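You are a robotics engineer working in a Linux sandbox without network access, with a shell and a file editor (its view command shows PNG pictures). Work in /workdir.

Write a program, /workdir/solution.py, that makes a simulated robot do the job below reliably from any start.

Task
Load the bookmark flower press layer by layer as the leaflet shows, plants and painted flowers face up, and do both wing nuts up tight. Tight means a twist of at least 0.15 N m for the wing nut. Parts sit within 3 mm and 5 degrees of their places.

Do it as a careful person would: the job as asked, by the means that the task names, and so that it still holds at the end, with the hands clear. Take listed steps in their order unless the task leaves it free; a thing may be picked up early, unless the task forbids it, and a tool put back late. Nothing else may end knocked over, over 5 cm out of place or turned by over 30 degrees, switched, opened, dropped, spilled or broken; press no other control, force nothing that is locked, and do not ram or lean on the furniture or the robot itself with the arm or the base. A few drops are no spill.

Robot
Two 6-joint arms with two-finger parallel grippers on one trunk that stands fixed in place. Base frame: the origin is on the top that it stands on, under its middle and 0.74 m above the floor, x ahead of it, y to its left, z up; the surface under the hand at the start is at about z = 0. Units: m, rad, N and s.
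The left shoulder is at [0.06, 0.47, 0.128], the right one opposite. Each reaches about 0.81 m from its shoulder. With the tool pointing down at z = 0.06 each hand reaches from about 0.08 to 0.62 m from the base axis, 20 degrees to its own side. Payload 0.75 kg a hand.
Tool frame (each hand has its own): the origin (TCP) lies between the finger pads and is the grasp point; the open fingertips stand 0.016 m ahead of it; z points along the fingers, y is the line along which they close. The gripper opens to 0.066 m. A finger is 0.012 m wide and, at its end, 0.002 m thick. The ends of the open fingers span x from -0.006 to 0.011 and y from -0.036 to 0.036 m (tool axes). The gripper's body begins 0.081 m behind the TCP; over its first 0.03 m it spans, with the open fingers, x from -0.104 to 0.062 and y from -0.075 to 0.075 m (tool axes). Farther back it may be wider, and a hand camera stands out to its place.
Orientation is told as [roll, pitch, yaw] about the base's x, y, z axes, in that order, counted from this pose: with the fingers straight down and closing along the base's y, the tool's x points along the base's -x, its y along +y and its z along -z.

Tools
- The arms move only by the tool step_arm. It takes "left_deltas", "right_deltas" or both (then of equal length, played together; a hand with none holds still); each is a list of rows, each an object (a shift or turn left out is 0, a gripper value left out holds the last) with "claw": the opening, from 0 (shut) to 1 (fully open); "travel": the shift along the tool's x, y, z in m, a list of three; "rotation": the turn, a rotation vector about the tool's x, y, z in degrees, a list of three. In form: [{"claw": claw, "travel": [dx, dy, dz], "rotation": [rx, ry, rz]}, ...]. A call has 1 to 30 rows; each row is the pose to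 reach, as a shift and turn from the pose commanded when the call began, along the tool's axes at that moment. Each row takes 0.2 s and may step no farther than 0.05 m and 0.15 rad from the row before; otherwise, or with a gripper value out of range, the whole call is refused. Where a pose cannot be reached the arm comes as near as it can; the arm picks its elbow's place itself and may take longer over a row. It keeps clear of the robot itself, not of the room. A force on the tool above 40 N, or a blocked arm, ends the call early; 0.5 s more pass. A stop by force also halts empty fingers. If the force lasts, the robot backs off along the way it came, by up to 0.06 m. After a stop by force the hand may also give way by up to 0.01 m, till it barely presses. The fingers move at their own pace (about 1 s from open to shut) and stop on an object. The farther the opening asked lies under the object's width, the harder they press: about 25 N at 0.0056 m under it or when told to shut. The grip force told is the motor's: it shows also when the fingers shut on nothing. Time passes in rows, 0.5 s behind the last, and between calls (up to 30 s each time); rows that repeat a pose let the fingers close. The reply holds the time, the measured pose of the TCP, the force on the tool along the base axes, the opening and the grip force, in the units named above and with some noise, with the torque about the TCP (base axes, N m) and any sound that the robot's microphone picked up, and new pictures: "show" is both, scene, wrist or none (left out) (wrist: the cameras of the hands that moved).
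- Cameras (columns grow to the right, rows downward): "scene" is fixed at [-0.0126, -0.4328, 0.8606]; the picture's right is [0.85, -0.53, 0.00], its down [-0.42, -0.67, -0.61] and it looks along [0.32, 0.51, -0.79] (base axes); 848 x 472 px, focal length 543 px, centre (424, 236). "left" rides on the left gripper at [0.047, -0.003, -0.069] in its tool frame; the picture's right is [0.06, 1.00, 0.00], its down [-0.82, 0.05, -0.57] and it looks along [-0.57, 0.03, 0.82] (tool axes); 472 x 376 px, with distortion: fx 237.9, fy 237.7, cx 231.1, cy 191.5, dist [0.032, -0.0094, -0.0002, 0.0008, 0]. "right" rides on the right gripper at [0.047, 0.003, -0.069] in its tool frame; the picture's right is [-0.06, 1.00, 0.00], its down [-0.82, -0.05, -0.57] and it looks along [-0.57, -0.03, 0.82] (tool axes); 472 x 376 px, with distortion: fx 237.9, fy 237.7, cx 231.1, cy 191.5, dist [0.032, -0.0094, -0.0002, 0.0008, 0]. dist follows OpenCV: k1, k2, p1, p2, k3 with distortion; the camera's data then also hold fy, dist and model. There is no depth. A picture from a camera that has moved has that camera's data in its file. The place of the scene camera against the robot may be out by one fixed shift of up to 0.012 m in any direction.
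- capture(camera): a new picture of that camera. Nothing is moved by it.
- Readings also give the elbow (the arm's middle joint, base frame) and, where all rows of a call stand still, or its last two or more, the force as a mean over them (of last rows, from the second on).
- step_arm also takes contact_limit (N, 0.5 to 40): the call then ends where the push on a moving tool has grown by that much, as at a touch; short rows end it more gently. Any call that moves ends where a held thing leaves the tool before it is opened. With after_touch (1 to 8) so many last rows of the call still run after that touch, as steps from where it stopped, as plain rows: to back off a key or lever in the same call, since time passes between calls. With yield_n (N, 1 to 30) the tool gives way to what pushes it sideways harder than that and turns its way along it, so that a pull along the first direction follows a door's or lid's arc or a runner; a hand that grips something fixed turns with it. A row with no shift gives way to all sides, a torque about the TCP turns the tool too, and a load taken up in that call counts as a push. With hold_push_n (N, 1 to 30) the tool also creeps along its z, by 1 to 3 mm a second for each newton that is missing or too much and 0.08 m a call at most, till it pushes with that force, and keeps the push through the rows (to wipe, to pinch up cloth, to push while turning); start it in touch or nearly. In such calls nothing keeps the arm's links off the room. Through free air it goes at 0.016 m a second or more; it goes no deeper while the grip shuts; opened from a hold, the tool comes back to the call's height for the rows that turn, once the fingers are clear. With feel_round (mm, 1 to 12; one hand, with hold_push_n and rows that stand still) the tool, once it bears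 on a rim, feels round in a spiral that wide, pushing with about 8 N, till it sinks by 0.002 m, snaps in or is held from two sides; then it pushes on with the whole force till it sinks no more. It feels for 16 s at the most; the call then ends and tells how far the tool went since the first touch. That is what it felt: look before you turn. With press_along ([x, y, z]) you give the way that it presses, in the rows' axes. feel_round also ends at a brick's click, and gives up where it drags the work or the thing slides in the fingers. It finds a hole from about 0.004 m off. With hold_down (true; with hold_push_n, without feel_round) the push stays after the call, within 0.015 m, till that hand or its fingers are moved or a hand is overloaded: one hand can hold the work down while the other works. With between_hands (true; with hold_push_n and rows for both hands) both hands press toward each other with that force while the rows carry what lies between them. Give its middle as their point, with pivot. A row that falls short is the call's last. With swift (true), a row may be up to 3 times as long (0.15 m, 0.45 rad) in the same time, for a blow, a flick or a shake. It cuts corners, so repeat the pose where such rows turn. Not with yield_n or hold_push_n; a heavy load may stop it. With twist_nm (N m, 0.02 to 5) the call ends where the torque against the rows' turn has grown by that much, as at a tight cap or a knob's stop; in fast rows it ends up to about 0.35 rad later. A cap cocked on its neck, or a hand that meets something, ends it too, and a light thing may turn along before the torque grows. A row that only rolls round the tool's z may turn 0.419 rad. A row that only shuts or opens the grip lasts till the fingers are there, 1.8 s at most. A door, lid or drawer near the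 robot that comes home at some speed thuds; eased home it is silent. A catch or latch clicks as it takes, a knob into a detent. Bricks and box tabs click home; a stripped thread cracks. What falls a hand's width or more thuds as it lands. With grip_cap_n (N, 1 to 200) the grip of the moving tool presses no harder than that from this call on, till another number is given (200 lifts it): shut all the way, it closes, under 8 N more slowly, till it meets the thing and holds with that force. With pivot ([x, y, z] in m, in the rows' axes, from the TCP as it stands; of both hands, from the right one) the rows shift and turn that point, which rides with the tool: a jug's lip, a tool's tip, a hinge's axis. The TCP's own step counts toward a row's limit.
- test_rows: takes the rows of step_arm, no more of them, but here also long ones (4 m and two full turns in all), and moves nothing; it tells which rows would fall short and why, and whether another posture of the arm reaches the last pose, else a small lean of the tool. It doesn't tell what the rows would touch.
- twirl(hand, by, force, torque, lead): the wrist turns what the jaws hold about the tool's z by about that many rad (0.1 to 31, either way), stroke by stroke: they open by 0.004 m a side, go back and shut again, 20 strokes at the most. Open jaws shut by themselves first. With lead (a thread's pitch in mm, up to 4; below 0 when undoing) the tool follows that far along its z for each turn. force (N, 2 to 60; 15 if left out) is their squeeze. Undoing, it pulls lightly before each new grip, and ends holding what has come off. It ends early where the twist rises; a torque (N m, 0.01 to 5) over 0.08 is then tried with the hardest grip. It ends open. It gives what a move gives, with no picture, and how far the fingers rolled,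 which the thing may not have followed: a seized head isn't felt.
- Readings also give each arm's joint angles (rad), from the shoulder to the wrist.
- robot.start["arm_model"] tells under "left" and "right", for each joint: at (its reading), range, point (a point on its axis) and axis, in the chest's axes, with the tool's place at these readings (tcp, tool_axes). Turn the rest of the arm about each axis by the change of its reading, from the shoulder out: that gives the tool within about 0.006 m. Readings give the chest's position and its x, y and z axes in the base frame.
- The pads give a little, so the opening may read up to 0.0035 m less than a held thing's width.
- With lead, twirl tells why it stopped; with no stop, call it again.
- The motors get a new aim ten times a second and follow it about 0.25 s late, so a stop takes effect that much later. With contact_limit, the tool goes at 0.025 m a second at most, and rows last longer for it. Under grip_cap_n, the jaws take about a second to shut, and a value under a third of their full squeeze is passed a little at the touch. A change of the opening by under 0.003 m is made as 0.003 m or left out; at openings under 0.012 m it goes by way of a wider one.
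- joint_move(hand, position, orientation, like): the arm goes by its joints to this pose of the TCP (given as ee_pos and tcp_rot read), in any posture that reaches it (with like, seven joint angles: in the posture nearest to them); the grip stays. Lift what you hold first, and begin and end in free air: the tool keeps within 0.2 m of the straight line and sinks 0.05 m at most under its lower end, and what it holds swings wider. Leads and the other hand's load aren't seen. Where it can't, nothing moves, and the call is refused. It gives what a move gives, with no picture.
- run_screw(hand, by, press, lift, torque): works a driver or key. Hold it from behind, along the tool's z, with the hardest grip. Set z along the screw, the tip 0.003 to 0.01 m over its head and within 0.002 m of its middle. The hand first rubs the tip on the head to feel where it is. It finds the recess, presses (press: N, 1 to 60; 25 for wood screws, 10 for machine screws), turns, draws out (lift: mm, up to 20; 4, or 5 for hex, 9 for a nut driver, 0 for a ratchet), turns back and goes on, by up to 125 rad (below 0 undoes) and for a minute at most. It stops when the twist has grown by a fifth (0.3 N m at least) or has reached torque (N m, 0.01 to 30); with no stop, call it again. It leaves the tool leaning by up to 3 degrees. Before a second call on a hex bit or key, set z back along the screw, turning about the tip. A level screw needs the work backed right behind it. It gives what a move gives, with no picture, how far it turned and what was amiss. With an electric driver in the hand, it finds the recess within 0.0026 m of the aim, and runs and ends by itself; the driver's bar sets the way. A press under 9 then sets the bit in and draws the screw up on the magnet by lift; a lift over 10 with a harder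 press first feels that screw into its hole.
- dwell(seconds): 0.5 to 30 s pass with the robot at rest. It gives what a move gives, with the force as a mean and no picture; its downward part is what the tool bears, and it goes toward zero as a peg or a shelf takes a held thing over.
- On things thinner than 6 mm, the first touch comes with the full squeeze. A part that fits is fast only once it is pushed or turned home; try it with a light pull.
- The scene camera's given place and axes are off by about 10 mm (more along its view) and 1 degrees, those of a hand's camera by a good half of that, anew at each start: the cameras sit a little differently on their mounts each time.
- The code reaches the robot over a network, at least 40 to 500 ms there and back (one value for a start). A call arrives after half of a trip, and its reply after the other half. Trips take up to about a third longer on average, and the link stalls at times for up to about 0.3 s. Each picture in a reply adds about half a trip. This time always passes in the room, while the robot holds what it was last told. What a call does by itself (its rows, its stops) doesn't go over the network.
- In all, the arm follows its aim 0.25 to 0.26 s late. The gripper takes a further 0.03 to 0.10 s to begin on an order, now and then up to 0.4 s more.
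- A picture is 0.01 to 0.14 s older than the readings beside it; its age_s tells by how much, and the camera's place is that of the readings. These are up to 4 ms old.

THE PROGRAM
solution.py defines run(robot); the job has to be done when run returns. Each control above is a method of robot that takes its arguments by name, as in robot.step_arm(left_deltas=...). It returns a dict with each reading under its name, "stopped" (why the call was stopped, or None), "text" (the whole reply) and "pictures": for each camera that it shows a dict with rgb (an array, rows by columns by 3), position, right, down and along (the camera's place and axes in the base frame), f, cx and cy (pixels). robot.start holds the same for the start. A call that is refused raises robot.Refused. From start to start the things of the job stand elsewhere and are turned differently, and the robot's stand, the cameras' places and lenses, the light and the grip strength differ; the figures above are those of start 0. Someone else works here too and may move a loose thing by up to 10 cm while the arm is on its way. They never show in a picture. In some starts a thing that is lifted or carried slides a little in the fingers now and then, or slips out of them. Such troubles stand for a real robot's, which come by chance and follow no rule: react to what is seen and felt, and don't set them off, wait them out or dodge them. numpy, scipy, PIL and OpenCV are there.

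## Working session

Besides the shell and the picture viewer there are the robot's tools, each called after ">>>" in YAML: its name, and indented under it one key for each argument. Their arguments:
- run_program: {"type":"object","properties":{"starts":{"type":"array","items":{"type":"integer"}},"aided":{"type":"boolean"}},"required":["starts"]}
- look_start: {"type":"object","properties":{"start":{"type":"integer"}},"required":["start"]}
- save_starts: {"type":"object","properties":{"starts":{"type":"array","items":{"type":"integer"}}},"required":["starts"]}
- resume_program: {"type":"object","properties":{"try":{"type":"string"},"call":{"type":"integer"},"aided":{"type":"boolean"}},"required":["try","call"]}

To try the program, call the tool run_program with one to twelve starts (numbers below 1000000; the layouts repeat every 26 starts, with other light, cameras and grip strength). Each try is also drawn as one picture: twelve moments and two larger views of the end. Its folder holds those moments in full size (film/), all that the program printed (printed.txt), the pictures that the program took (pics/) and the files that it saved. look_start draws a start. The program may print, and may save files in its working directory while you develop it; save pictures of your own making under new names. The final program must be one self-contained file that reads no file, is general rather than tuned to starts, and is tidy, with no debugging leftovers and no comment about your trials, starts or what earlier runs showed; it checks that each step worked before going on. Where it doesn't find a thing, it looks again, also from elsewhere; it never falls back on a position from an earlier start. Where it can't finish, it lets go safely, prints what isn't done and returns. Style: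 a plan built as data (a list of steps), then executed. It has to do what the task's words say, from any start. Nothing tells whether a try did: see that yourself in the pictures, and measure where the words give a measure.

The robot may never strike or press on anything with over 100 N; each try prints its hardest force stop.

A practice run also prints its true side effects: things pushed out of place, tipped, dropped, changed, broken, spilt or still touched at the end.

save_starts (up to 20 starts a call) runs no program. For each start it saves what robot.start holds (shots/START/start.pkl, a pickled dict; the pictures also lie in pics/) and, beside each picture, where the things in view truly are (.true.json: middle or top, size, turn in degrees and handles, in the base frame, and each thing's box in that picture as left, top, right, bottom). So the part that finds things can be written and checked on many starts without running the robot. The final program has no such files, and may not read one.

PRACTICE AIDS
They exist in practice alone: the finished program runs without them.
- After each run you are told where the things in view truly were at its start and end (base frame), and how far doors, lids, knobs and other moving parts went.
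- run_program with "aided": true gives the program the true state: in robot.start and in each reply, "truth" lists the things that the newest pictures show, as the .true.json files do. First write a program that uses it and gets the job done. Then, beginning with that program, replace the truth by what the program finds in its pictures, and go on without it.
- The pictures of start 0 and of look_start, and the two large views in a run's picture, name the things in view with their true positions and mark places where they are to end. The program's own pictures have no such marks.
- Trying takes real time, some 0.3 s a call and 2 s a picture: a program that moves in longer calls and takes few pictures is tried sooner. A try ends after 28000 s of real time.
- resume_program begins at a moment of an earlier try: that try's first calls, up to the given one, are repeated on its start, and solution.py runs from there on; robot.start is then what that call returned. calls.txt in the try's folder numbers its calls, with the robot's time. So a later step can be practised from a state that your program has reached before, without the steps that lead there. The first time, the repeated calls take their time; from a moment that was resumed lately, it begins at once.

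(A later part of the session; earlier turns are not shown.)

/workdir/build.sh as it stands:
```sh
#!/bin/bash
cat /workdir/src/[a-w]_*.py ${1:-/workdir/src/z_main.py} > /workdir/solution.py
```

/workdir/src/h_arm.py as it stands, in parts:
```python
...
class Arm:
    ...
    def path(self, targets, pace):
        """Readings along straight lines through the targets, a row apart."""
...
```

>>> run_program:
  starts: [101,102,103,105,106,107,108,114,116,118,119,121]

```text
start 101: the program ran to its end; ended at 977 s after 483 calls; force stops 0; side effects: none; picture: runs/026_start101/film.png
truly, at the start (base frame, m): corrugated card middle [0.275, 0.24, 0.019], turned -90.0 degrees; pansy sheet middle [0.37, -0.27, 0.019], turned -90.0 degrees; pink blotter middle [0.465, 0.24, 0.019], turned -90.0 degrees; corrugated card middle [0.465, -0.27, 0.019], turned -90.0 degrees; fern sheet middle [0.37, 0.24, 0.019], turned -90.0 degrees; pink blotter middle [0.275, -0.27, 0.019], turned -90.0 degrees; painted top board middle [0.47, -0.015, 0.014], turned -90.0 degrees; washer middle [0.26, 0.01, 0.018], turned -90.0 degrees; washer middle [0.26, -0.04, 0.018], turned -90.0 degrees; wing nut middle [0.207, 0.09, 0.007], turned -174.0 degrees; wing nut middle [0.293, -0.076, 0.015], turned -91.0 degrees; press base middle [0.36, -0.015, 0.038], turned -90.0 degrees; blue project board middle [0.375, -0.015, 0.009], turned -90.0 degrees; leaflet middle [0.635, -0.015, 0.133], turned -90.0 degrees
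truly, at the end (base frame, m): corrugated card middle [0.365, -0.017, 0.025], turned -91.0 degrees; pansy sheet middle [0.366, -0.017, 0.029], turned -91.0 degrees; pink blotter middle [0.366, -0.017, 0.045], turned -91.0 degrees; corrugated card middle [0.366, -0.016, 0.037], turned -91.0 degrees; fern sheet middle [0.366, -0.018, 0.041], turned -91.0 degrees; pink blotter middle [0.366, -0.017, 0.033], turned -91.0 degrees; painted top board middle [0.365, -0.017, 0.053], turned -91.0 degrees; washer middle [0.366, 0.066, 0.059], turned -136.0 degrees; wing nut middle [0.367, 0.066, 0.069], turned -148.0 degrees; wing nut middle [0.364, -0.1, 0.069], turned 151.0 degrees; pink t-shirt middle [0.311, -0.557, 0.032], its own corners (two of the hem, then the upper outer ends) [[0.209, -0.584, 0.002], [0.298, -0.599, 0.001], [0.384, -0.629, 0.003], [0.273, -0.464, 0.001]], the middle of its top edge [0.407, -0.523, 0.009], 23% lying open; coloured pencil middle [0.631, 0.461, 0.09], turned -160.0 degrees; coloured pencil middle [0.663, 0.447, 0.084], turned -70.0 degrees; coloured pencil middle [0.648, 0.49, 0.073], turned 110.0 degrees; press base middle [0.365, -0.017, 0.038], turned -91.0 degrees; pencil pot middle [0.655, 0.47, 0.05], turned -90.0 degrees
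The right wing nut is tight with 0.38 N m.
Trouble with the wing nut: a wing nut lies where no hand can take it.
The left wing nut is tight with 0.51 N m.
The press is loaded and both wing nuts are tight.

start 102: the program ran to its end; ended at 1034 s after 475 calls; force stops 0; side effects: none; picture: runs/026_start102/film.png
truly, at the start (base frame, m): corrugated card middle [0.275, 0.24, 0.019], turned -90.0 degrees; pansy sheet middle [0.37, -0.27, 0.019], turned -90.0 degrees; pink blotter middle [0.465, 0.24, 0.019], turned -90.0 degrees; corrugated card middle [0.465, -0.27, 0.019], turned -90.0 degrees; fern sheet middle [0.37, 0.24, 0.019], turned -90.0 degrees; pink blotter middle [0.275, -0.27, 0.019], turned -90.0 degrees; painted top board middle [0.47, -0.015, 0.014], turned -90.0 degrees; washer middle [0.26, 0.01, 0.018], turned -90.0 degrees; washer middle [0.26, -0.04, 0.018], turned -90.0 degrees; wing nut middle [0.208, 0.087, 0.007], turned 46.0 degrees; wing nut middle [0.264, -0.138, 0.015], turned -132.0 degrees; press base middle [0.36, -0.015, 0.038], turned -90.0 degrees; blue project board middle [0.375, -0.015, 0.009], turned -90.0 degrees; leaflet middle [0.635, -0.015, 0.133], turned -90.0 degrees; coloured pencil middle [0.631, 0.461, 0.09], turned -160.0 degrees; coloured pencil middle [0.663, 0.447, 0.084], turned -70.0 degrees
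truly, at the end (base frame, m): corrugated card middle [0.365, -0.014, 0.025], turned -93.0 degrees; pansy sheet middle [0.365, -0.014, 0.029], turned -93.0 degrees; pink blotter middle [0.365, -0.014, 0.045], turned -93.0 degrees; corrugated card middle [0.365, -0.014, 0.037], turned -93.0 degrees; fern sheet middle [0.365, -0.015, 0.041], turned -93.0 degrees; pink blotter middle [0.364, -0.014, 0.033], turned -93.0 degrees; painted top board middle [0.364, -0.015, 0.053], turned -93.0 degrees; washer middle [0.368, 0.068, 0.059], turned -132.0 degrees; washer middle [0.36, -0.098, 0.059], turned -44.0 degrees; wing nut middle [0.368, 0.068, 0.069], turned -179.0 degrees; wing nut middle [0.36, -0.098, 0.069], turned 106.0 degrees; pink t-shirt middle [0.311, -0.557, 0.032], its own corners (two of the hem, then the upper outer ends) [[0.209, -0.584, 0.002], [0.298, -0.599, 0.001], [0.384, -0.629, 0.003], [0.273, -0.464, 0.001]], the middle of its top edge [0.407, -0.523, 0.009], 23% lying open; coloured pencil middle [0.631, 0.461, 0.09], turned -160.0 degrees; coloured pencil middle [0.663, 0.447, 0.084], turned -70.0 degrees; press base middle [0.364, -0.015, 0.038], turned -93.0 degrees; pencil pot middle [0.655, 0.47, 0.05], turned -90.0 degrees
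The right wing nut is tight with 0.41 N m.
Trouble with the wing nut: the left arm stopped: stopped in row 4 (left hand): the held thing left the tool; the commanded pose is now the measured one.
The left wing nut is tight with 0.42 N m.
The press is loaded and both wing nuts are tight.

start 103: the program ran to its end; ended at 1244 s after 535 calls; force stops 0; side effects: none; picture: runs/026_start103/film.png
truly, at the start (base frame, m): corrugated card middle [0.275, 0.24, 0.019], turned -90.0 degrees; pansy sheet middle [0.37, -0.27, 0.019], turned -90.0 degrees; pink blotter middle [0.465, 0.24, 0.019], turned -90.0 degrees; corrugated card middle [0.465, -0.27, 0.019], turned -90.0 degrees; fern sheet middle [0.37, 0.24, 0.019], turned -90.0 degrees; pink blotter middle [0.275, -0.27, 0.019], turned -90.0 degrees; painted top board middle [0.47, -0.015, 0.014], turned -90.0 degrees; washer middle [0.26, 0.01, 0.018], turned -90.0 degrees; washer middle [0.26, -0.04, 0.018], turned -90.0 degrees; wing nut middle [0.301, 0.069, 0.015], turned 83.0 degrees; wing nut middle [0.199, -0.156, 0.007], turned -85.0 degrees; press base middle [0.36, -0.015, 0.038], turned -90.0 degrees; blue project board middle [0.375, -0.015, 0.009], turned -90.0 degrees; leaflet middle [0.635, -0.015, 0.133], turned -90.0 degrees; coloured pencil middle [0.631, 0.461, 0.09], turned -160.0 degrees; coloured pencil middle [0.663, 0.447, 0.084], turned -70.0 degrees
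truly, at the end (base frame, m): pansy sheet middle [0.356, -0.014, 0.029], turned -92.0 degrees; corrugated card middle [0.357, -0.014, 0.037], turned -92.0 degrees; fern sheet middle [0.356, -0.014, 0.041], turned -92.0 degrees; pink blotter middle [0.357, -0.014, 0.033], turned -92.0 degrees; painted top board middle [0.358, -0.014, 0.053], turned -92.0 degrees; washer middle [0.36, 0.069, 0.059], turned -137.0 degrees; washer middle [0.355, -0.097, 0.059], turned -48.0 degrees; wing nut middle [0.36, 0.069, 0.069], turned 118.0 degrees; wing nut middle [0.354, -0.096, 0.069], turned 120.0 degrees; pink t-shirt middle [0.311, -0.557, 0.032], its own corners (two of the hem, then the upper outer ends) [[0.209, -0.584, 0.002], [0.298, -0.599, 0.001], [0.384, -0.629, 0.003], [0.273, -0.464, 0.001]], the middle of its top edge [0.407, -0.523, 0.009], 23% lying open; coloured pencil middle [0.631, 0.461, 0.09], turned -160.0 degrees; coloured pencil middle [0.648, 0.49, 0.073], turned 110.0 degrees; press base middle [0.357, -0.014, 0.038], turned -92.0 degrees; pencil pot middle [0.655, 0.47, 0.05], turned -90.0 degrees; blue project board middle [0.375, -0.015, 0.009], turned -90.0 degrees; coloured pencil middle [0.677, 0.478, 0.078], turned 20.0 degrees
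Trouble with the fern sheet: the left arm stopped: stopped in row 5 (left hand): the held thing left the tool; the commanded pose is now the measured one.
The right wing nut is tight with 0.42 N m.
The left wing nut is tight with 0.42 N m.
The press is loaded and both wing nuts are tight.

start 105: the program ran to its end; ended at 1220 s after 545 calls; force stops 0; side effects: none; picture: runs/026_start105/film.png
truly, at the start (base frame, m): corrugated card middle [0.275, 0.24, 0.019], turned -90.0 degrees; pansy sheet middle [0.37, -0.27, 0.019], turned -90.0 degrees; pink blotter middle [0.465, 0.24, 0.019], turned -90.0 degrees; corrugated card middle [0.465, -0.27, 0.019], turned -90.0 degrees; fern sheet middle [0.37, 0.24, 0.019], turned -90.0 degrees; pink blotter middle [0.275, -0.27, 0.019], turned -90.0 degrees; painted top board middle [0.47, -0.015, 0.014], turned -90.0 degrees; washer middle [0.26, 0.01, 0.018], turned -90.0 degrees; washer middle [0.26, -0.04, 0.018], turned -90.0 degrees; wing nut middle [0.207, 0.109, 0.009], turned -148.0 degrees; wing nut middle [0.215, -0.049, 0.015], turned -152.0 degrees; press base middle [0.36, -0.015, 0.038], turned -90.0 degrees; blue project board middle [0.375, -0.015, 0.009], turned -90.0 degrees; coloured pencil middle [0.631, 0.461, 0.09], turned -160.0 degrees; coloured pencil middle [0.663, 0.447, 0.084], turned -70.0 degrees; coloured pencil middle [0.647, 0.491, 0.073], turned 110.0 degrees
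truly, at the end (base frame, m): corrugated card middle [0.361, -0.013, 0.025], turned -90.0 degrees; pansy sheet middle [0.361, -0.013, 0.029], turned -90.0 degrees; fern sheet middle [0.36, -0.013, 0.041], turned -89.0 degrees; pink blotter middle [0.361, -0.014, 0.033], turned -90.0 degrees; painted top board middle [0.361, -0.013, 0.053], turned -90.0 degrees; washer middle [0.36, 0.07, 0.059], turned -135.0 degrees; washer middle [0.361, -0.096, 0.059], turned -46.0 degrees; wing nut middle [0.36, 0.07, 0.069], turned -171.0 degrees; wing nut middle [0.362, -0.096, 0.069], turned 144.0 degrees; pink t-shirt middle [0.311, -0.557, 0.032], its own corners (two of the hem, then the upper outer ends) [[0.21, -0.584, 0.002], [0.298, -0.598, 0.001], [0.384, -0.629, 0.003], [0.273, -0.463, 0.001]], the middle of its top edge [0.407, -0.523, 0.009], 23% lying open; coloured pencil middle [0.631, 0.461, 0.09], turned -160.0 degrees; coloured pencil middle [0.663, 0.447, 0.084], turned -70.0 degrees; coloured pencil middle [0.647, 0.491, 0.073], turned 110.0 degrees; press base middle [0.361, -0.013, 0.038], turned -90.0 degrees; pencil pot middle [0.655, 0.47, 0.05], turned -90.0 degrees; blue project board middle [0.375, -0.015, 0.009], turned -90.0 degrees
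Trouble with the fern sheet: the left arm stopped: stopped in row 6 (left hand): the held thing left the tool; the commanded pose is now the measured one.
The right wing nut is tight with 0.51 N m.
The left wing nut is tight with 0.39 N m.
The press is loaded and both wing nuts are tight.

start 106: the program ran to its end; ended at 1165 s after 579 calls; force stops 0; side effects: none; picture: runs/026_start106/film.png
truly, at the start (base frame, m): corrugated card middle [0.275, 0.24, 0.019], turned -90.0 degrees; pansy sheet middle [0.37, -0.27, 0.019], turned -90.0 degrees; pink blotter middle [0.465, 0.24, 0.019], turned -90.0 degrees; corrugated card middle [0.465, -0.27, 0.019], turned -90.0 degrees; fern sheet middle [0.37, 0.24, 0.019], turned -90.0 degrees; pink blotter middle [0.275, -0.27, 0.019], turned -90.0 degrees; painted top board middle [0.441, -0.06, 0.014], turned 94.0 degrees; washer middle [0.26, 0.01, 0.018], turned -90.0 degrees; washer middle [0.26, -0.04, 0.018], turned -90.0 degrees; wing nut middle [0.232, 0.047, 0.015], turned -11.0 degrees; wing nut middle [0.21, -0.062, 0.007], turned 136.0 degrees; press base middle [0.36, -0.015, 0.038], turned -90.0 degrees; blue project board middle [0.375, -0.015, 0.009], turned -90.0 degrees; leaflet middle [0.635, -0.015, 0.133], turned -90.0 degrees
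truly, at the end (base frame, m): corrugated card middle [0.362, -0.013, 0.025], turned -93.0 degrees; pansy sheet middle [0.362, -0.012, 0.029], turned -93.0 degrees; corrugated card middle [0.361, -0.014, 0.037], turned -93.0 degrees; fern sheet middle [0.361, -0.013, 0.041], turned -92.0 degrees; pink blotter middle [0.361, -0.013, 0.033], turned -93.0 degrees; painted top board middle [0.362, -0.012, 0.053], turned 87.0 degrees; washer middle [0.366, 0.071, 0.059], turned -120.0 degrees; wing nut middle [0.366, 0.07, 0.069], turned 21.0 degrees; pink t-shirt middle [0.311, -0.557, 0.032], its own corners (two of the hem, then the upper outer ends) [[0.209, -0.584, 0.002], [0.298, -0.599, 0.001], [0.384, -0.629, 0.003], [0.273, -0.464, 0.001]], the middle of its top edge [0.407, -0.523, 0.009], 23% lying open; coloured pencil middle [0.631, 0.461, 0.09], turned -160.0 degrees; coloured pencil middle [0.663, 0.447, 0.084], turned -70.0 degrees; coloured pencil middle [0.648, 0.49, 0.073], turned 110.0 degrees; press base middle [0.362, -0.013, 0.038], turned -93.0 degrees; pencil pot middle [0.655, 0.47, 0.05], turned -90.0 degrees; blue project board middle [0.375, -0.015, 0.009], turned -90.0 degrees; coloured pencil middle [0.677, 0.478, 0.078], turned 20.0 degrees
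Trouble with the wing nut: the left arm stopped: stopped in row 3 (left hand): the held thing left the tool; the commanded pose is now the measured one.
The right wing nut is tight with 0.47 N m.
Trouble with the wing nut: the left arm stopped: stopped in row 3 (left hand): the held thing left the tool; the commanded pose is now the measured one.
The left wing nut is tight with 0.47 N m.
The press is loaded and both wing nuts are tight.

start 107: the program ran to its end; ended at 1007 s after 462 calls; force stops 0; side effects: none; picture: runs/026_start107/film.png
truly, at the start (base frame, m): corrugated card middle [0.275, 0.24, 0.019], turned -90.0 degrees; pansy sheet middle [0.37, -0.27, 0.019], turned -90.0 degrees; pink blotter middle [0.465, 0.24, 0.019], turned -90.0 degrees; corrugated card middle [0.465, -0.27, 0.019], turned -90.0 degrees; fern sheet middle [0.37, 0.24, 0.019], turned -90.0 degrees; pink blotter middle [0.275, -0.27, 0.019], turned -90.0 degrees; painted top board middle [0.47, -0.015, 0.014], turned -90.0 degrees; washer middle [0.26, 0.01, 0.018], turned -90.0 degrees; washer middle [0.26, -0.04, 0.018], turned -90.0 degrees; wing nut middle [0.221, 0.057, 0.013], turned 99.0 degrees; wing nut middle [0.222, -0.113, 0.015], turned -17.0 degrees; press base middle [0.36, -0.015, 0.038], turned -90.0 degrees; blue project board middle [0.375, -0.015, 0.009], turned -90.0 degrees; leaflet middle [0.635, -0.015, 0.133], turned -90.0 degrees
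truly, at the end (base frame, m): corrugated card middle [0.36, -0.018, 0.025], turned -91.0 degrees; corrugated card middle [0.361, -0.017, 0.037], turned -91.0 degrees; pink blotter middle [0.36, -0.017, 0.033], turned -91.0 degrees; painted top board middle [0.362, -0.018, 0.053], turned -91.0 degrees; washer middle [0.362, 0.066, 0.059], turned -151.0 degrees; washer middle [0.359, -0.1, 0.059], turned -48.0 degrees; wing nut middle [0.363, 0.066, 0.069], turned -21.0 degrees; wing nut middle [0.359, -0.1, 0.069], turned -72.0 degrees; pink t-shirt middle [0.311, -0.557, 0.032], its own corners (two of the hem, then the upper outer ends) [[0.21, -0.584, 0.002], [0.298, -0.598, 0.001], [0.384, -0.629, 0.003], [0.273, -0.463, 0.001]], the middle of its top edge [0.407, -0.523, 0.009], 23% lying open; coloured pencil middle [0.631, 0.461, 0.09], turned -160.0 degrees; coloured pencil middle [0.663, 0.447, 0.084], turned -70.0 degrees; coloured pencil middle [0.647, 0.491, 0.073], turned 110.0 degrees; press base middle [0.361, -0.017, 0.038], turned -91.0 degrees; pencil pot middle [0.655, 0.47, 0.05], turned -90.0 degrees; blue project board middle [0.375, -0.015, 0.009], turned -90.0 degrees; coloured pencil middle [0.677, 0.478, 0.078], turned 20.0 degrees
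The right wing nut is tight with 0.50 N m.
The left wing nut is tight with 0.50 N m.
The press is loaded and both wing nuts are tight.

start 108: the program ran to its end; ended at 1544 s after 617 calls; force stops 0; side effects: none; picture: runs/026_start108/film.png
truly, at the start (base frame, m): corrugated card middle [0.275, 0.24, 0.019], turned -90.0 degrees; pansy sheet middle [0.37, -0.27, 0.019], turned -90.0 degrees; pink blotter middle [0.465, 0.24, 0.019], turned -90.0 degrees; corrugated card middle [0.465, -0.27, 0.019], turned -90.0 degrees; fern sheet middle [0.37, 0.24, 0.019], turned -90.0 degrees; pink blotter middle [0.275, -0.27, 0.019], turned -90.0 degrees; painted top board middle [0.47, -0.015, 0.014], turned -90.0 degrees; washer middle [0.26, 0.01, 0.018], turned -90.0 degrees; washer middle [0.26, -0.04, 0.018], turned -90.0 degrees; wing nut middle [0.2, 0.102, 0.007], turned -43.0 degrees; wing nut middle [0.212, -0.144, 0.007], turned 115.0 degrees; press base middle [0.36, -0.015, 0.038], turned -90.0 degrees; blue project board middle [0.375, -0.015, 0.009], turned -90.0 degrees; leaflet middle [0.637, -0.012, 0.133], turned -90.0 degrees
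truly, at the end (base frame, m): pansy sheet middle [0.359, -0.014, 0.029], turned -92.0 degrees; pink blotter middle [0.36, -0.016, 0.033], turned -92.0 degrees; painted top board middle [0.36, -0.015, 0.053], turned -92.0 degrees; washer middle [0.363, 0.067, 0.059], turned -136.0 degrees; washer middle [0.357, -0.098, 0.059], turned -48.0 degrees; wing nut middle [0.362, 0.068, 0.069], turned 37.0 degrees; wing nut middle [0.356, -0.098, 0.069], turned -26.0 degrees; pink t-shirt middle [0.311, -0.557, 0.032], its own corners (two of the hem, then the upper outer ends) [[0.209, -0.584, 0.002], [0.298, -0.599, 0.001], [0.384, -0.629, 0.003], [0.273, -0.464, 0.001]], the middle of its top edge [0.407, -0.523, 0.009], 23% lying open; coloured pencil middle [0.631, 0.461, 0.09], turned -160.0 degrees; coloured pencil middle [0.663, 0.447, 0.084], turned -70.0 degrees; press base middle [0.359, -0.015, 0.038], turned -92.0 degrees; pencil pot middle [0.655, 0.47, 0.05], turned -90.0 degrees; blue project board middle [0.375, -0.015, 0.009], turned -90.0 degrees; coloured pencil middle [0.677, 0.478, 0.078], turned 20.0 degrees
Trouble with the wing nut: the right arm stopped: stopped in row 1 (right hand): the held thing left the tool; the commanded pose is now the measured one.
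Trouble with the wing nut: the right arm stopped: stopped in row 3 (right hand): the held thing left the tool; the commanded pose is now the measured one.
The right wing nut is tight with 0.51 N m.
Trouble with the wing nut: the left arm stopped: stopped in row 2 (left hand): the held thing left the tool; the commanded pose is now the measured one.
Trouble with the wing nut: the left arm stopped: stopped in row 3 (left hand): the held thing left the tool; the commanded pose is now the measured one.
The left wing nut is tight with 0.42 N m.
The press is loaded and both wing nuts are tight.

start 114: the program ran to its end; ended at 906 s after 438 calls; force stops 0; side effects: none; picture: runs/026_start114/film.png
truly, at the start (base frame, m): corrugated card middle [0.275, 0.24, 0.019], turned -90.0 degrees; pansy sheet middle [0.37, -0.27, 0.019], turned -90.0 degrees; pink blotter middle [0.465, 0.24, 0.019], turned -90.0 degrees; corrugated card middle [0.465, -0.27, 0.019], turned -90.0 degrees; fern sheet middle [0.37, 0.24, 0.019], turned -90.0 degrees; pink blotter middle [0.275, -0.27, 0.019], turned -90.0 degrees; painted top board middle [0.47, -0.015, 0.014], turned -90.0 degrees; washer middle [0.26, 0.01, 0.018], turned -90.0 degrees; washer middle [0.26, -0.04, 0.018], turned -90.0 degrees; wing nut middle [0.216, 0.067, 0.015], turned -175.0 degrees; wing nut middle [0.275, -0.081, 0.015], turned -151.0 degrees; press base middle [0.36, -0.015, 0.038], turned -90.0 degrees; blue project board middle [0.375, -0.015, 0.009], turned -90.0 degrees; leaflet middle [0.635, -0.015, 0.133], turned -90.0 degrees
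truly, at the end (base frame, m): corrugated card middle [0.36, -0.011, 0.025], turned -90.0 degrees; pansy sheet middle [0.359, -0.012, 0.029], turned -89.0 degrees; corrugated card middle [0.361, -0.011, 0.037], turned -89.0 degrees; fern sheet middle [0.361, -0.011, 0.041], turned -90.0 degrees; pink blotter middle [0.361, -0.012, 0.033], turned -90.0 degrees; painted top board middle [0.36, -0.012, 0.053], turned -90.0 degrees; washer middle [0.36, 0.071, 0.059], turned -135.0 degrees; wing nut middle [0.36, 0.071, 0.069], turned -135.0 degrees; wing nut middle [0.361, -0.095, 0.069], turned -22.0 degrees; pink t-shirt middle [0.311, -0.557, 0.032], its own corners (two of the hem, then the upper outer ends) [[0.21, -0.584, 0.002], [0.298, -0.598, 0.001], [0.384, -0.629, 0.003], [0.273, -0.463, 0.001]], the middle of its top edge [0.407, -0.523, 0.009], 23% lying open; coloured pencil middle [0.631, 0.461, 0.09], turned -160.0 degrees; coloured pencil middle [0.663, 0.447, 0.084], turned -70.0 degrees; press base middle [0.36, -0.012, 0.038], turned -89.0 degrees; pencil pot middle [0.655, 0.47, 0.05], turned -90.0 degrees; blue project board middle [0.375, -0.015, 0.009], turned -90.0 degrees; coloured pencil middle [0.677, 0.478, 0.078], turned 20.0 degrees
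The right wing nut is tight with 0.48 N m.
The left wing nut is tight with 0.49 N m.
The press is loaded and both wing nuts are tight.

start 116: the program ran to its end; ended at 1008 s after 456 calls; force stops 0; side effects: none; picture: runs/026_start116/film.png
truly, at the start (base frame, m): corrugated card middle [0.275, 0.24, 0.019], turned -90.0 degrees; pansy sheet middle [0.37, -0.27, 0.019], turned -90.0 degrees; pink blotter middle [0.465, 0.24, 0.019], turned -90.0 degrees; corrugated card middle [0.465, -0.27, 0.019], turned -90.0 degrees; fern sheet middle [0.37, 0.24, 0.019], turned -90.0 degrees; pink blotter middle [0.275, -0.27, 0.019], turned -90.0 degrees; painted top board middle [0.47, -0.015, 0.014], turned -90.0 degrees; washer middle [0.26, 0.01, 0.018], turned -90.0 degrees; washer middle [0.26, -0.04, 0.018], turned -90.0 degrees; wing nut middle [0.213, 0.017, 0.011], turned -1.0 degrees; wing nut middle [0.218, -0.19, 0.015], turned 86.0 degrees; press base middle [0.36, -0.015, 0.038], turned -90.0 degrees; blue project board middle [0.375, -0.015, 0.009], turned -90.0 degrees; leaflet middle [0.635, -0.015, 0.133], turned -90.0 degrees
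truly, at the end (base frame, m): corrugated card middle [0.361, -0.015, 0.025], turned -90.0 degrees; pansy sheet middle [0.361, -0.015, 0.029], turned -90.0 degrees; corrugated card middle [0.361, -0.015, 0.037], turned -90.0 degrees; pink blotter middle [0.361, -0.014, 0.033], turned -90.0 degrees; painted top board middle [0.361, -0.015, 0.053], turned -90.0 degrees; washer middle [0.361, 0.069, 0.059], turned -141.0 degrees; washer middle [0.361, -0.098, 0.059], turned -47.0 degrees; wing nut middle [0.361, 0.069, 0.069], turned -139.0 degrees; wing nut middle [0.36, -0.097, 0.069], turned -33.0 degrees; pink t-shirt middle [0.311, -0.557, 0.032], its own corners (two of the hem, then the upper outer ends) [[0.21, -0.584, 0.002], [0.298, -0.598, 0.001], [0.384, -0.629, 0.003], [0.273, -0.463, 0.001]], the middle of its top edge [0.407, -0.523, 0.009], 23% lying open; press base middle [0.36, -0.014, 0.038], turned -90.0 degrees; blue project board middle [0.375, -0.015, 0.009], turned -90.0 degrees
The right wing nut is tight with 0.56 N m.
The left wing nut is tight with 0.48 N m.
The press is loaded and both wing nuts are tight.

start 118: the program ran to its end; ended at 1356 s after 605 calls; force stops 0; side effects: none; picture: runs/026_start118/film.png
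truly, at the start (base frame, m): corrugated card middle [0.275, 0.34, 0.019], turned -90.0 degrees; pansy sheet middle [0.37, -0.17, 0.019], turned -90.0 degrees; pink blotter middle [0.465, 0.34, 0.019], turned -90.0 degrees; corrugated card middle [0.465, -0.17, 0.019], turned -90.0 degrees; fern sheet middle [0.37, 0.34, 0.019], turned -90.0 degrees; pink blotter middle [0.275, -0.17, 0.019], turned -90.0 degrees; painted top board middle [0.47, 0.085, 0.014], turned -90.0 degrees; washer middle [0.26, 0.11, 0.018], turned -90.0 degrees; washer middle [0.26, 0.06, 0.018], turned -90.0 degrees; wing nut middle [0.217, 0.101, 0.015], turned -177.0 degrees; wing nut middle [0.229, -0.044, 0.015], turned -118.0 degrees; pink t-shirt middle [0.311, -0.457, 0.032], its own corners (two of the hem, then the upper outer ends) [[0.209, -0.484, 0.002], [0.298, -0.499, 0.001], [0.384, -0.529, 0.003], [0.273, -0.364, 0.001]], the middle of its top edge [0.407, -0.423, 0.009], 23% lying open; press base middle [0.36, 0.085, 0.038], turned -90.0 degrees; blue project board middle [0.375, 0.085, 0.009], turned -90.0 degrees
truly, at the end (base frame, m): corrugated card middle [0.354, 0.083, 0.025], turned -88.0 degrees; pansy sheet middle [0.355, 0.083, 0.029], turned -88.0 degrees; pink blotter middle [0.354, 0.083, 0.033], turned -88.0 degrees; corrugated card middle [0.354, 0.083, 0.037], turned -89.0 degrees; fern sheet middle [0.355, 0.083, 0.041], turned -89.0 degrees; painted top board middle [0.355, 0.083, 0.053], turned -89.0 degrees; washer middle [0.353, 0.165, 0.059], turned 177.0 degrees; washer middle [0.356, 0.0, 0.059], turned -138.0 degrees; wing nut middle [0.353, 0.165, 0.069], turned -47.0 degrees; wing nut middle [0.356, -0.001, 0.069], turned 100.0 degrees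; pink t-shirt middle [0.311, -0.457, 0.032], its own corners (two of the hem, then the upper outer ends) [[0.209, -0.484, 0.002], [0.298, -0.499, 0.001], [0.384, -0.529, 0.003], [0.273, -0.364, 0.001]], the middle of its top edge [0.407, -0.423, 0.009], 23% lying open; coloured pencil middle [0.631, 0.561, 0.09], turned -160.0 degrees; coloured pencil middle [0.663, 0.547, 0.084], turned -70.0 degrees; coloured pencil middle [0.648, 0.59, 0.073], turned 110.0 degrees; press base middle [0.354, 0.082, 0.038], turned -89.0 degrees; pencil pot middle [0.655, 0.57, 0.05], turned -90.0 degrees
Trouble with the wing nut: the left arm stopped: stopped in row 7 (left hand): the held thing left the tool; the commanded pose is now the measured one.
Trouble with the wing nut: the wing nut has tipped in the fingers.
The right wing nut is tight with 0.40 N m.
Trouble with the wing nut: the left arm stopped: stopped in row 22 (left hand): the held thing left the tool; the commanded pose is now the measured one.
The left wing nut is tight with 0.45 N m.
The press is loaded and both wing nuts are tight.

start 119: the program ran to its end; ended at 1184 s after 559 calls; force stops 0; side effects: none; picture: runs/026_start119/film.png
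truly, at the start (base frame, m): corrugated card middle [0.275, 0.24, 0.019], turned -90.0 degrees; pansy sheet middle [0.37, -0.27, 0.019], turned -90.0 degrees; pink blotter middle [0.465, 0.24, 0.019], turned -90.0 degrees; corrugated card middle [0.465, -0.27, 0.019], turned -90.0 degrees; fern sheet middle [0.37, 0.24, 0.019], turned -90.0 degrees; pink blotter middle [0.275, -0.27, 0.019], turned -90.0 degrees; painted top board middle [0.47, -0.015, 0.014], turned -90.0 degrees; washer middle [0.26, 0.01, 0.018], turned -90.0 degrees; washer middle [0.26, -0.04, 0.018], turned -90.0 degrees; wing nut middle [0.209, 0.033, 0.011], turned -2.0 degrees; wing nut middle [0.281, -0.134, 0.015], turned -55.0 degrees; press base middle [0.36, -0.015, 0.038], turned -90.0 degrees; blue project board middle [0.375, -0.015, 0.009], turned -90.0 degrees; leaflet middle [0.635, -0.015, 0.133], turned -90.0 degrees
truly, at the end (base frame, m): corrugated card middle [0.362, -0.011, 0.025], turned -90.0 degrees; pansy sheet middle [0.362, -0.012, 0.029], turned -90.0 degrees; corrugated card middle [0.362, -0.011, 0.037], turned -90.0 degrees; fern sheet middle [0.361, -0.012, 0.041], turned -90.0 degrees; pink blotter middle [0.361, -0.012, 0.033], turned -90.0 degrees; painted top board middle [0.361, -0.013, 0.053], turned -90.0 degrees; washer middle [0.361, 0.071, 0.059], turned -135.0 degrees; washer middle [0.361, -0.094, 0.059], turned -67.0 degrees; wing nut middle [0.361, 0.071, 0.069], turned -41.0 degrees; wing nut middle [0.361, -0.095, 0.069], turned 123.0 degrees; pink t-shirt middle [0.311, -0.557, 0.032], its own corners (two of the hem, then the upper outer ends) [[0.21, -0.584, 0.002], [0.298, -0.598, 0.001], [0.384, -0.629, 0.003], [0.273, -0.463,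 0.001]], the middle of its top edge [0.407, -0.523, 0.009], 23% lying open; coloured pencil middle [0.631, 0.461, 0.09], turned -160.0 degrees; coloured pencil middle [0.663, 0.447, 0.084], turned -70.0 degrees; press base middle [0.361, -0.012, 0.038], turned -90.0 degrees; pencil pot middle [0.655, 0.47, 0.05], turned -90.0 degrees; blue project board middle [0.375, -0.015, 0.009], turned -90.0 degrees
The right wing nut is tight with 0.46 N m.
The left wing nut is tight with 0.51 N m.
The press is loaded and both wing nuts are tight.

start 121: the program ran to its end; ended at 897 s after 457 calls; force stops 0; side effects: none; picture: runs/026_start121/film.png
truly, at the start (base frame, m): corrugated card middle [0.275, 0.24, 0.019], turned -90.0 degrees; pansy sheet middle [0.37, -0.27, 0.019], turned -90.0 degrees; pink blotter middle [0.465, 0.24, 0.019], turned -90.0 degrees; corrugated card middle [0.465, -0.27, 0.019], turned -90.0 degrees; fern sheet middle [0.37, 0.24, 0.019], turned -90.0 degrees; pink blotter middle [0.275, -0.27, 0.019], turned -90.0 degrees; painted top board middle [0.47, -0.015, 0.014], turned -90.0 degrees; washer middle [0.26, 0.01, 0.018], turned -90.0 degrees; washer middle [0.26, -0.04, 0.018], turned -90.0 degrees; wing nut middle [0.283, 0.059, 0.015], turned -50.0 degrees; wing nut middle [0.205, -0.174, 0.007], turned -46.0 degrees; press base middle [0.36, -0.015, 0.038], turned -90.0 degrees; blue project board middle [0.375, -0.015, 0.009], turned -90.0 degrees; leaflet middle [0.635, -0.015, 0.133], turned -90.0 degrees
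truly, at the end (base frame, m): corrugated card middle [0.366, -0.016, 0.025], turned -91.0 degrees; pansy sheet middle [0.366, -0.014, 0.029], turned -91.0 degrees; corrugated card middle [0.365, -0.014, 0.037], turned -90.0 degrees; fern sheet middle [0.366, -0.014, 0.041], turned -90.0 degrees; pink blotter middle [0.366, -0.015, 0.033], turned -91.0 degrees; painted top board middle [0.365, -0.014, 0.053], turned -90.0 degrees; washer middle [0.366, 0.068, 0.059], turned -134.0 degrees; washer middle [0.364, -0.097, 0.059], turned -43.0 degrees; wing nut middle [0.364, -0.098, 0.069], turned 131.0 degrees; wing nut middle [0.366, 0.068, 0.069], turned -12.0 degrees; pink t-shirt middle [0.311, -0.557, 0.032], its own corners (two of the hem, then the upper outer ends) [[0.209, -0.584, 0.002], [0.298, -0.599, 0.001], [0.384, -0.629, 0.003], [0.273, -0.464, 0.001]], the middle of its top edge [0.407, -0.523, 0.009], 23% lying open; coloured pencil middle [0.631, 0.461, 0.09], turned -160.0 degrees; coloured pencil middle [0.663, 0.447, 0.084], turned -70.0 degrees; coloured pencil middle [0.648, 0.49, 0.073], turned 110.0 degrees; press base middle [0.365, -0.015, 0.038], turned -91.0 degrees; pencil pot middle [0.655, 0.47, 0.05], turned -90.0 degrees
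The right wing nut is tight with 0.72 N m.
Trouble with the wing nut: the right arm stopped: stopped in row 3 (right hand): the held thing left the tool; the commanded pose is now the measured one.
The left wing nut is tight with 0.46 N m.
The press is loaded and both wing nuts are tight.
```

View /workdir/runs/026_start106/film.png

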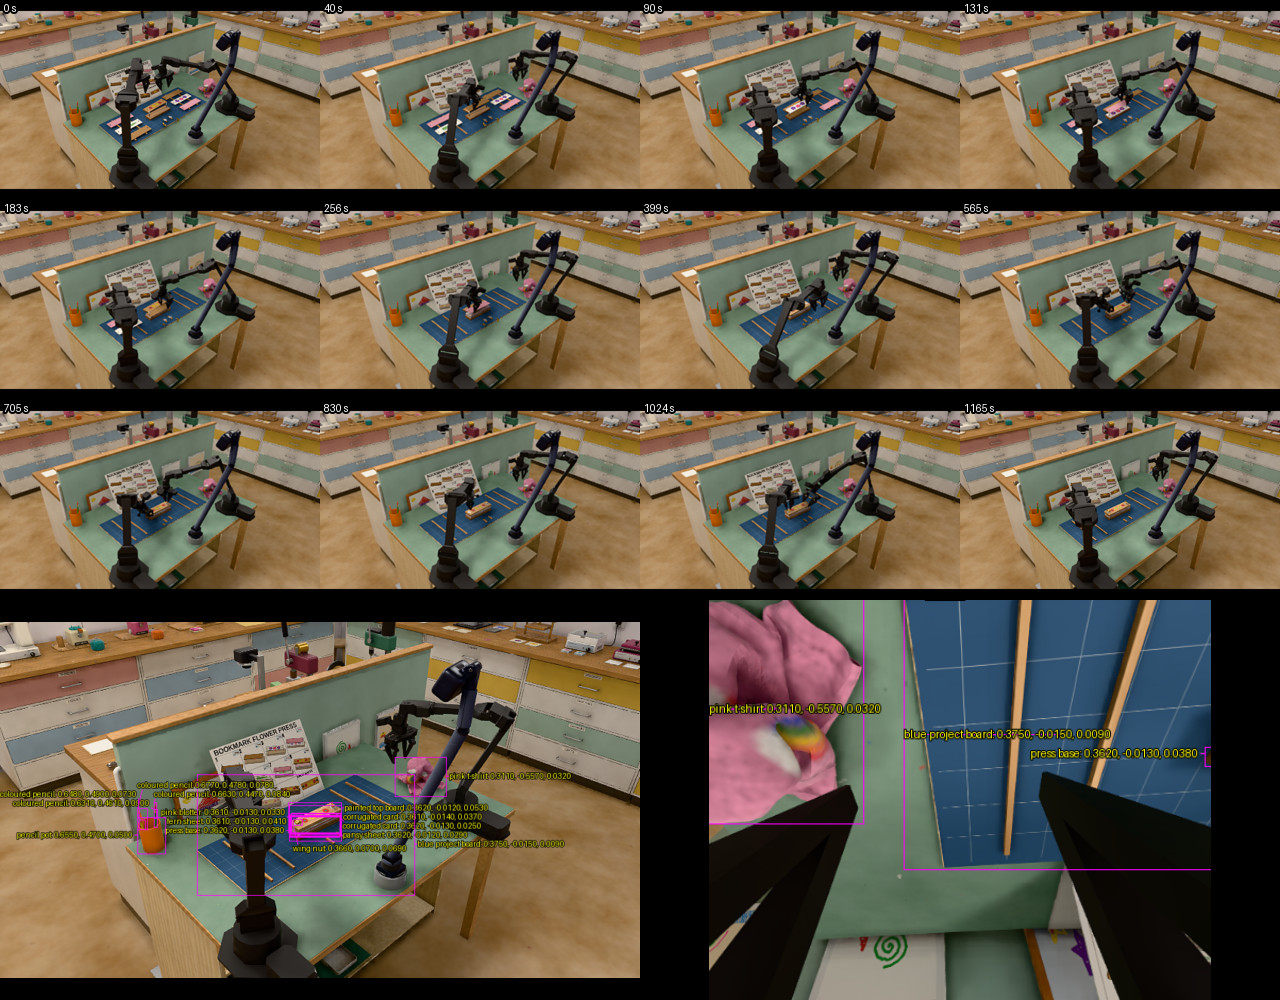

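```bash
cd /workdir && cp solution.py tmp/solution_026.py && cp -r src tmp/src_026 && ls runs/026_start106 runs/026_start106/film && ls runs/026_start106/pics | tail -5
```

```text
runs/026_start106:
calls.txt
film
film.png
pics
printed.txt
solution.py

runs/026_start106/film:
00_0s.png
01_40s.png
02_90s.png
03_131s.png
04_183s.png
05_256s.png
06_399s.png
07_565s.png
08_705s.png
09_830s.png
10_1024s.png
11_1165s.png
612_left.png
613_left.json
613_left.png
632_left.json
632_left.png
```

```bash
cd /workdir && cat > last.py <<'E'
import sys,glob,cv2,numpy as np,os
ims=[]
for d in sorted(glob.glob('/workdir/runs/'+sys.argv[1]+'_start*'),key=lambda d:int(d.split('start')[-1])):
    ps=sorted(glob.glob(d+'/pics/*.png'),key=lambda p:int(os.path.basename(p).split('_')[0]))
    im=cv2.resize(cv2.imread(ps[-1]),(472,376)); cv2.putText(im,d.split('_')[-1],(5,20),0,.7,(0,0,255),2); ims.append(im)
while len(ims)%4: ims.append(ims[0]*0)
cv2.imwrite('/workdir/tmp/a.png',np.vstack([np.hstack(ims[i:i+4]) for i in range(0,len(ims),4)]))
E
python last.py 026
```

```text
(no output)
```

View /workdir/tmp/a.png

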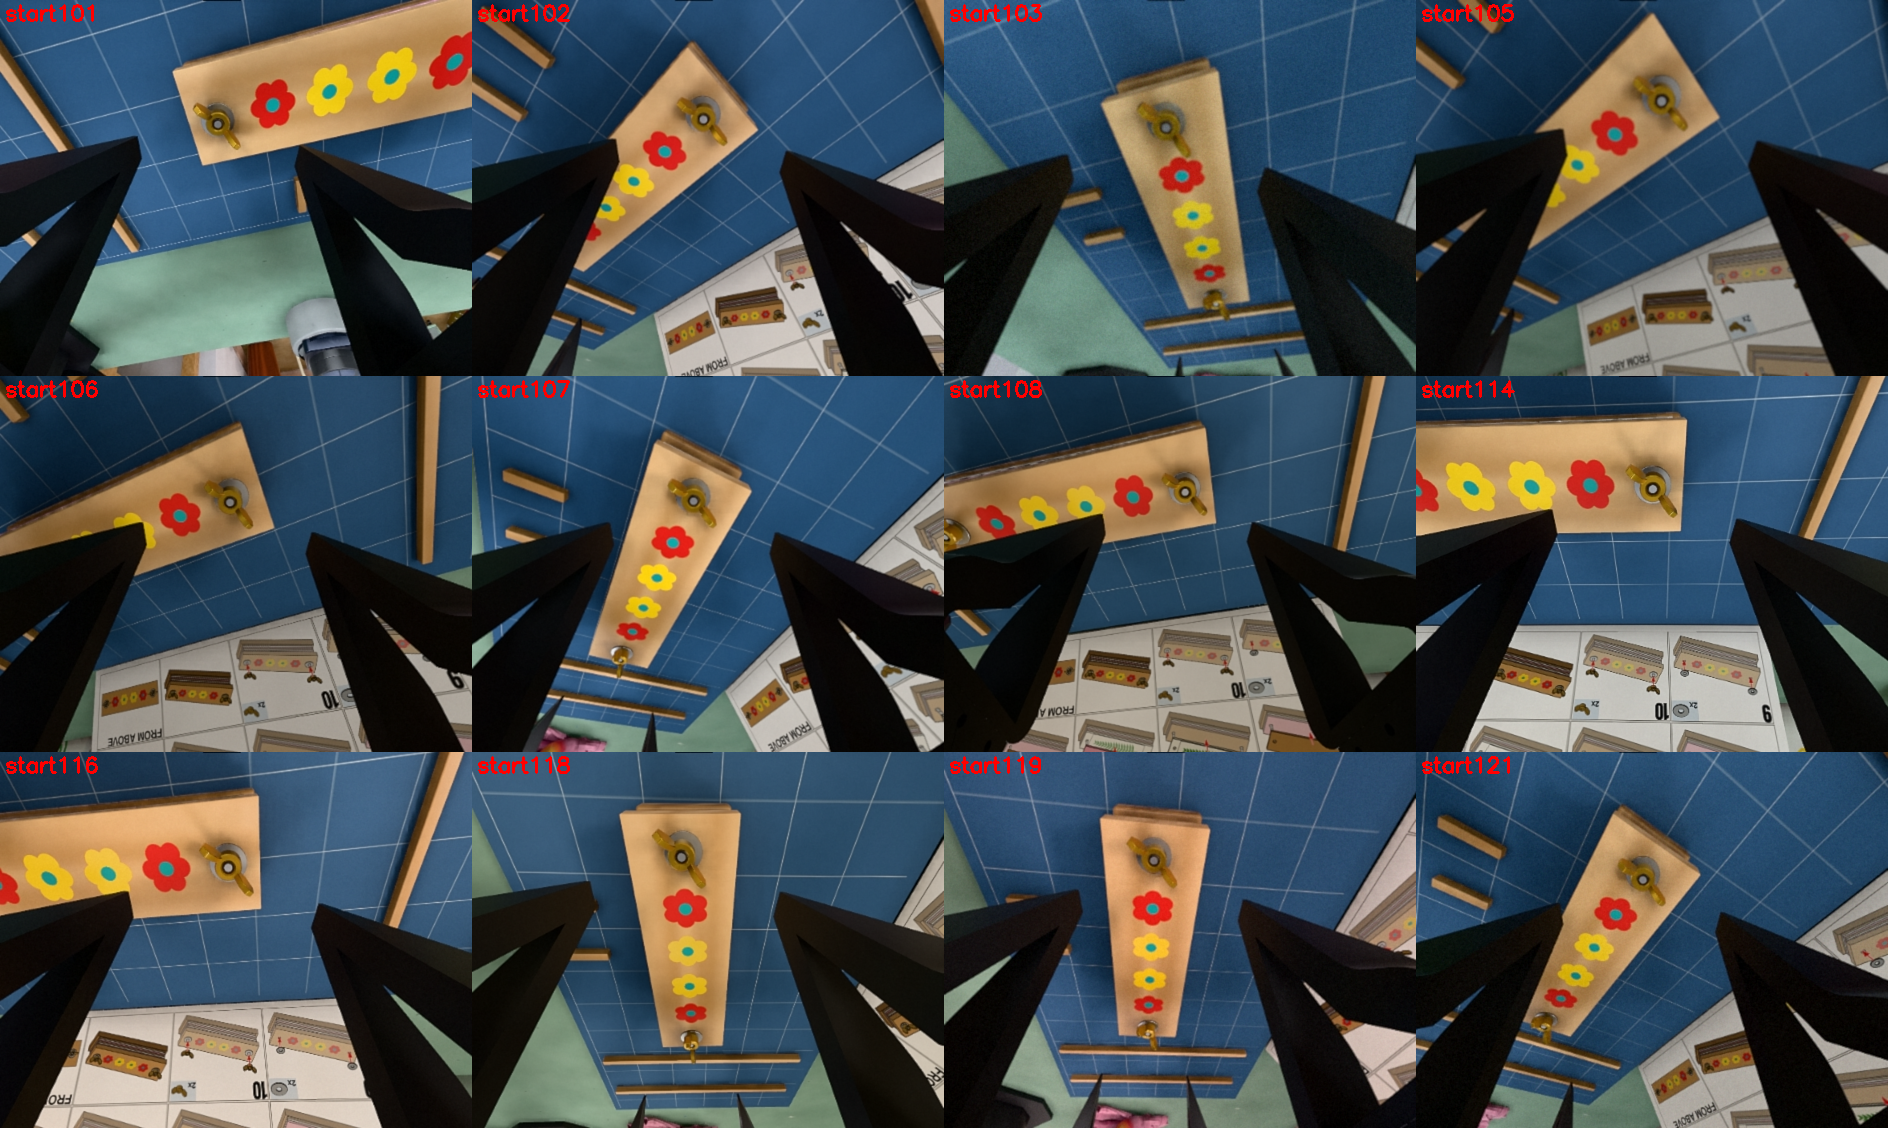

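```bash
cd /workdir && python - <<'E'
import glob,cv2,numpy as np,os
ps=sorted(glob.glob('runs/026_start106/pics/*_right.png'),key=lambda p:int(os.path.basename(p).split('_')[0]))[-2:]
print(ps)
cv2.imwrite('tmp/a.png',np.hstack([cv2.resize(cv2.imread(p),None,fx=1.5,fy=1.5,interpolation=cv2.INTER_CUBIC) for p in ps]))
E
head -c 1500 runs/026_start108/calls.txt; grep -c . runs/026_start108/calls.txt; cat runs/026_start108/printed.txt
```

```text
['runs/026_start106/pics/593_right.png', 'runs/026_start106/pics/599_right.png']
1 1.5 s joint_move
2 1.9 s capture
3 4.8 s joint_move
4 5.2 s capture
5 7.6 s step_arm
6 12.2 s step_arm
7 17.4 s step_arm
8 21.5 s step_arm
9 27.3 s step_arm
10 30.8 s step_arm
11 32.5 s step_arm
12 33.9 s step_arm
13 35.9 s step_arm
14 37.3 s step_arm
15 38.6 s step_arm
16 40.7 s step_arm
17 42.9 s step_arm
18 46.8 s step_arm
19 49.1 s step_arm
20 50.8 s step_arm
21 52.4 s step_arm
22 52.9 s capture
23 55.1 s step_arm
24 55.5 s capture
25 57.9 s step_arm
26 59.6 s step_arm
27 61.5 s step_arm
28 63.3 s step_arm
29 65.7 s step_arm
30 70.6 s step_arm
31 74.7 s step_arm
32 78.1 s step_arm
33 79.8 s step_arm
34 81.7 s step_arm
35 83.0 s step_arm
36 85.4 s step_arm
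37 87.5 s step_arm
38 91.4 s step_arm
39 93.7 s step_arm
40 95.5 s step_arm
41 97.3 s step_arm
42 97.8 s capture
43 100.0 s step_arm
44 100.5 s capture
45 102.7 s step_arm
46 104.7 s step_arm
47 106.8 s step_arm
48 108.6 s step_arm
49 111.1 s step_arm
50 115.1 s step_arm
51 118.2 s step_arm
52 119.9 s step_arm
53 121.2 s step_arm
54 123.2 s step_arm
55 125.7 s step_arm
56 127.8 s step_arm
57 131.7 s step_arm
58 133.9 s step_arm
59 135.7 s step_arm
60 137.3 s step_arm
61 138.7 s step_arm
62 139.1 s capture
63 141.3 s step_arm
64 141.8 s capture
65 144.0 s step_arm
66 145.7 s step_arm
67 147.5 s step_arm
68 149.3 s step_arm
69 151.6 s step_arm
70 155.3 s step_arm
71 158.5 s step_arm
72 160.2 s step_arm
73 162.2 s step_arm
74 163.5 s step_arm
75 164.8 s step_arm
76 167.1 s step_arm
77 169.2 s step_arm
78 173.3 s step_arm
617
Trouble with the wing nut: the right arm stopped: stopped in row 1 (right hand): the held thing left the tool; the commanded pose is now the measured one.
Trouble with the wing nut: the right arm stopped: stopped in row 3 (right hand): the held thing left the tool; the commanded pose is now the measured one.
The right wing nut is tight with 0.51 N m.
Trouble with the wing nut: the left arm stopped: stopped in row 2 (left hand): the held thing left the tool; the commanded pose is now the measured one.
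Trouble with the wing nut: the left arm stopped: stopped in row 3 (left hand): the held thing left the tool; the commanded pose is now the measured one.
The left wing nut is tight with 0.42 N m.
The press is loaded and both wing nuts are tight.
```

View /workdir/tmp/a.png

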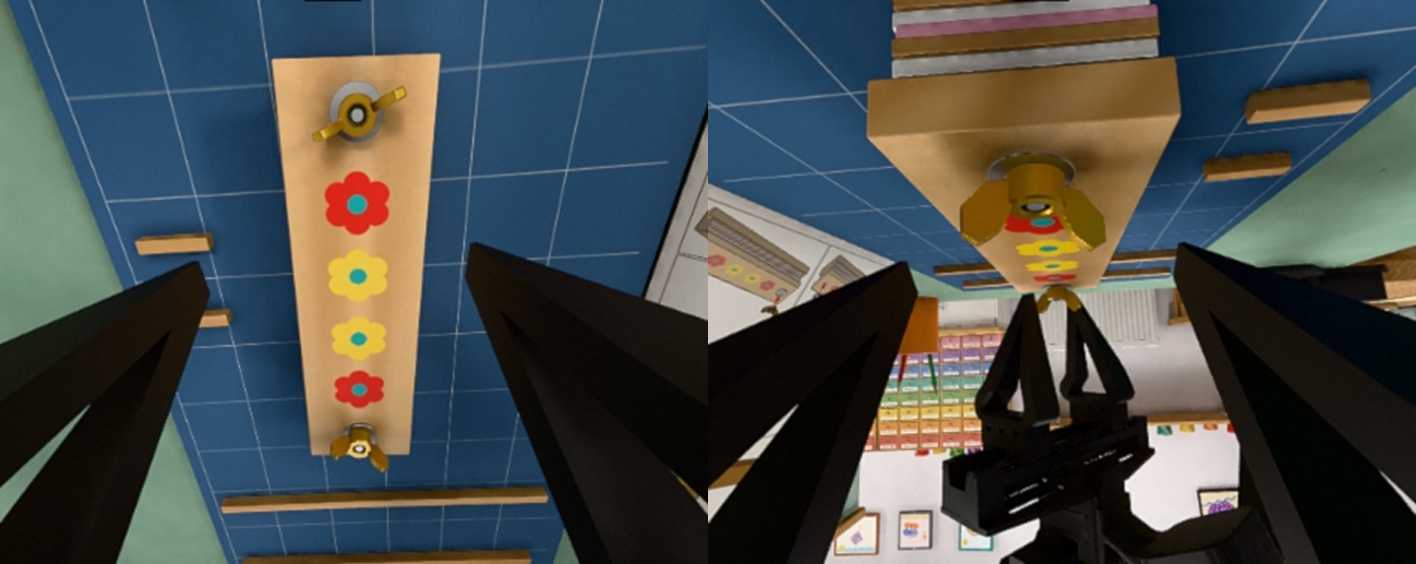

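```bash
cd /workdir && ./build.sh && python -c "import solution"
```

```text
(no output)
```

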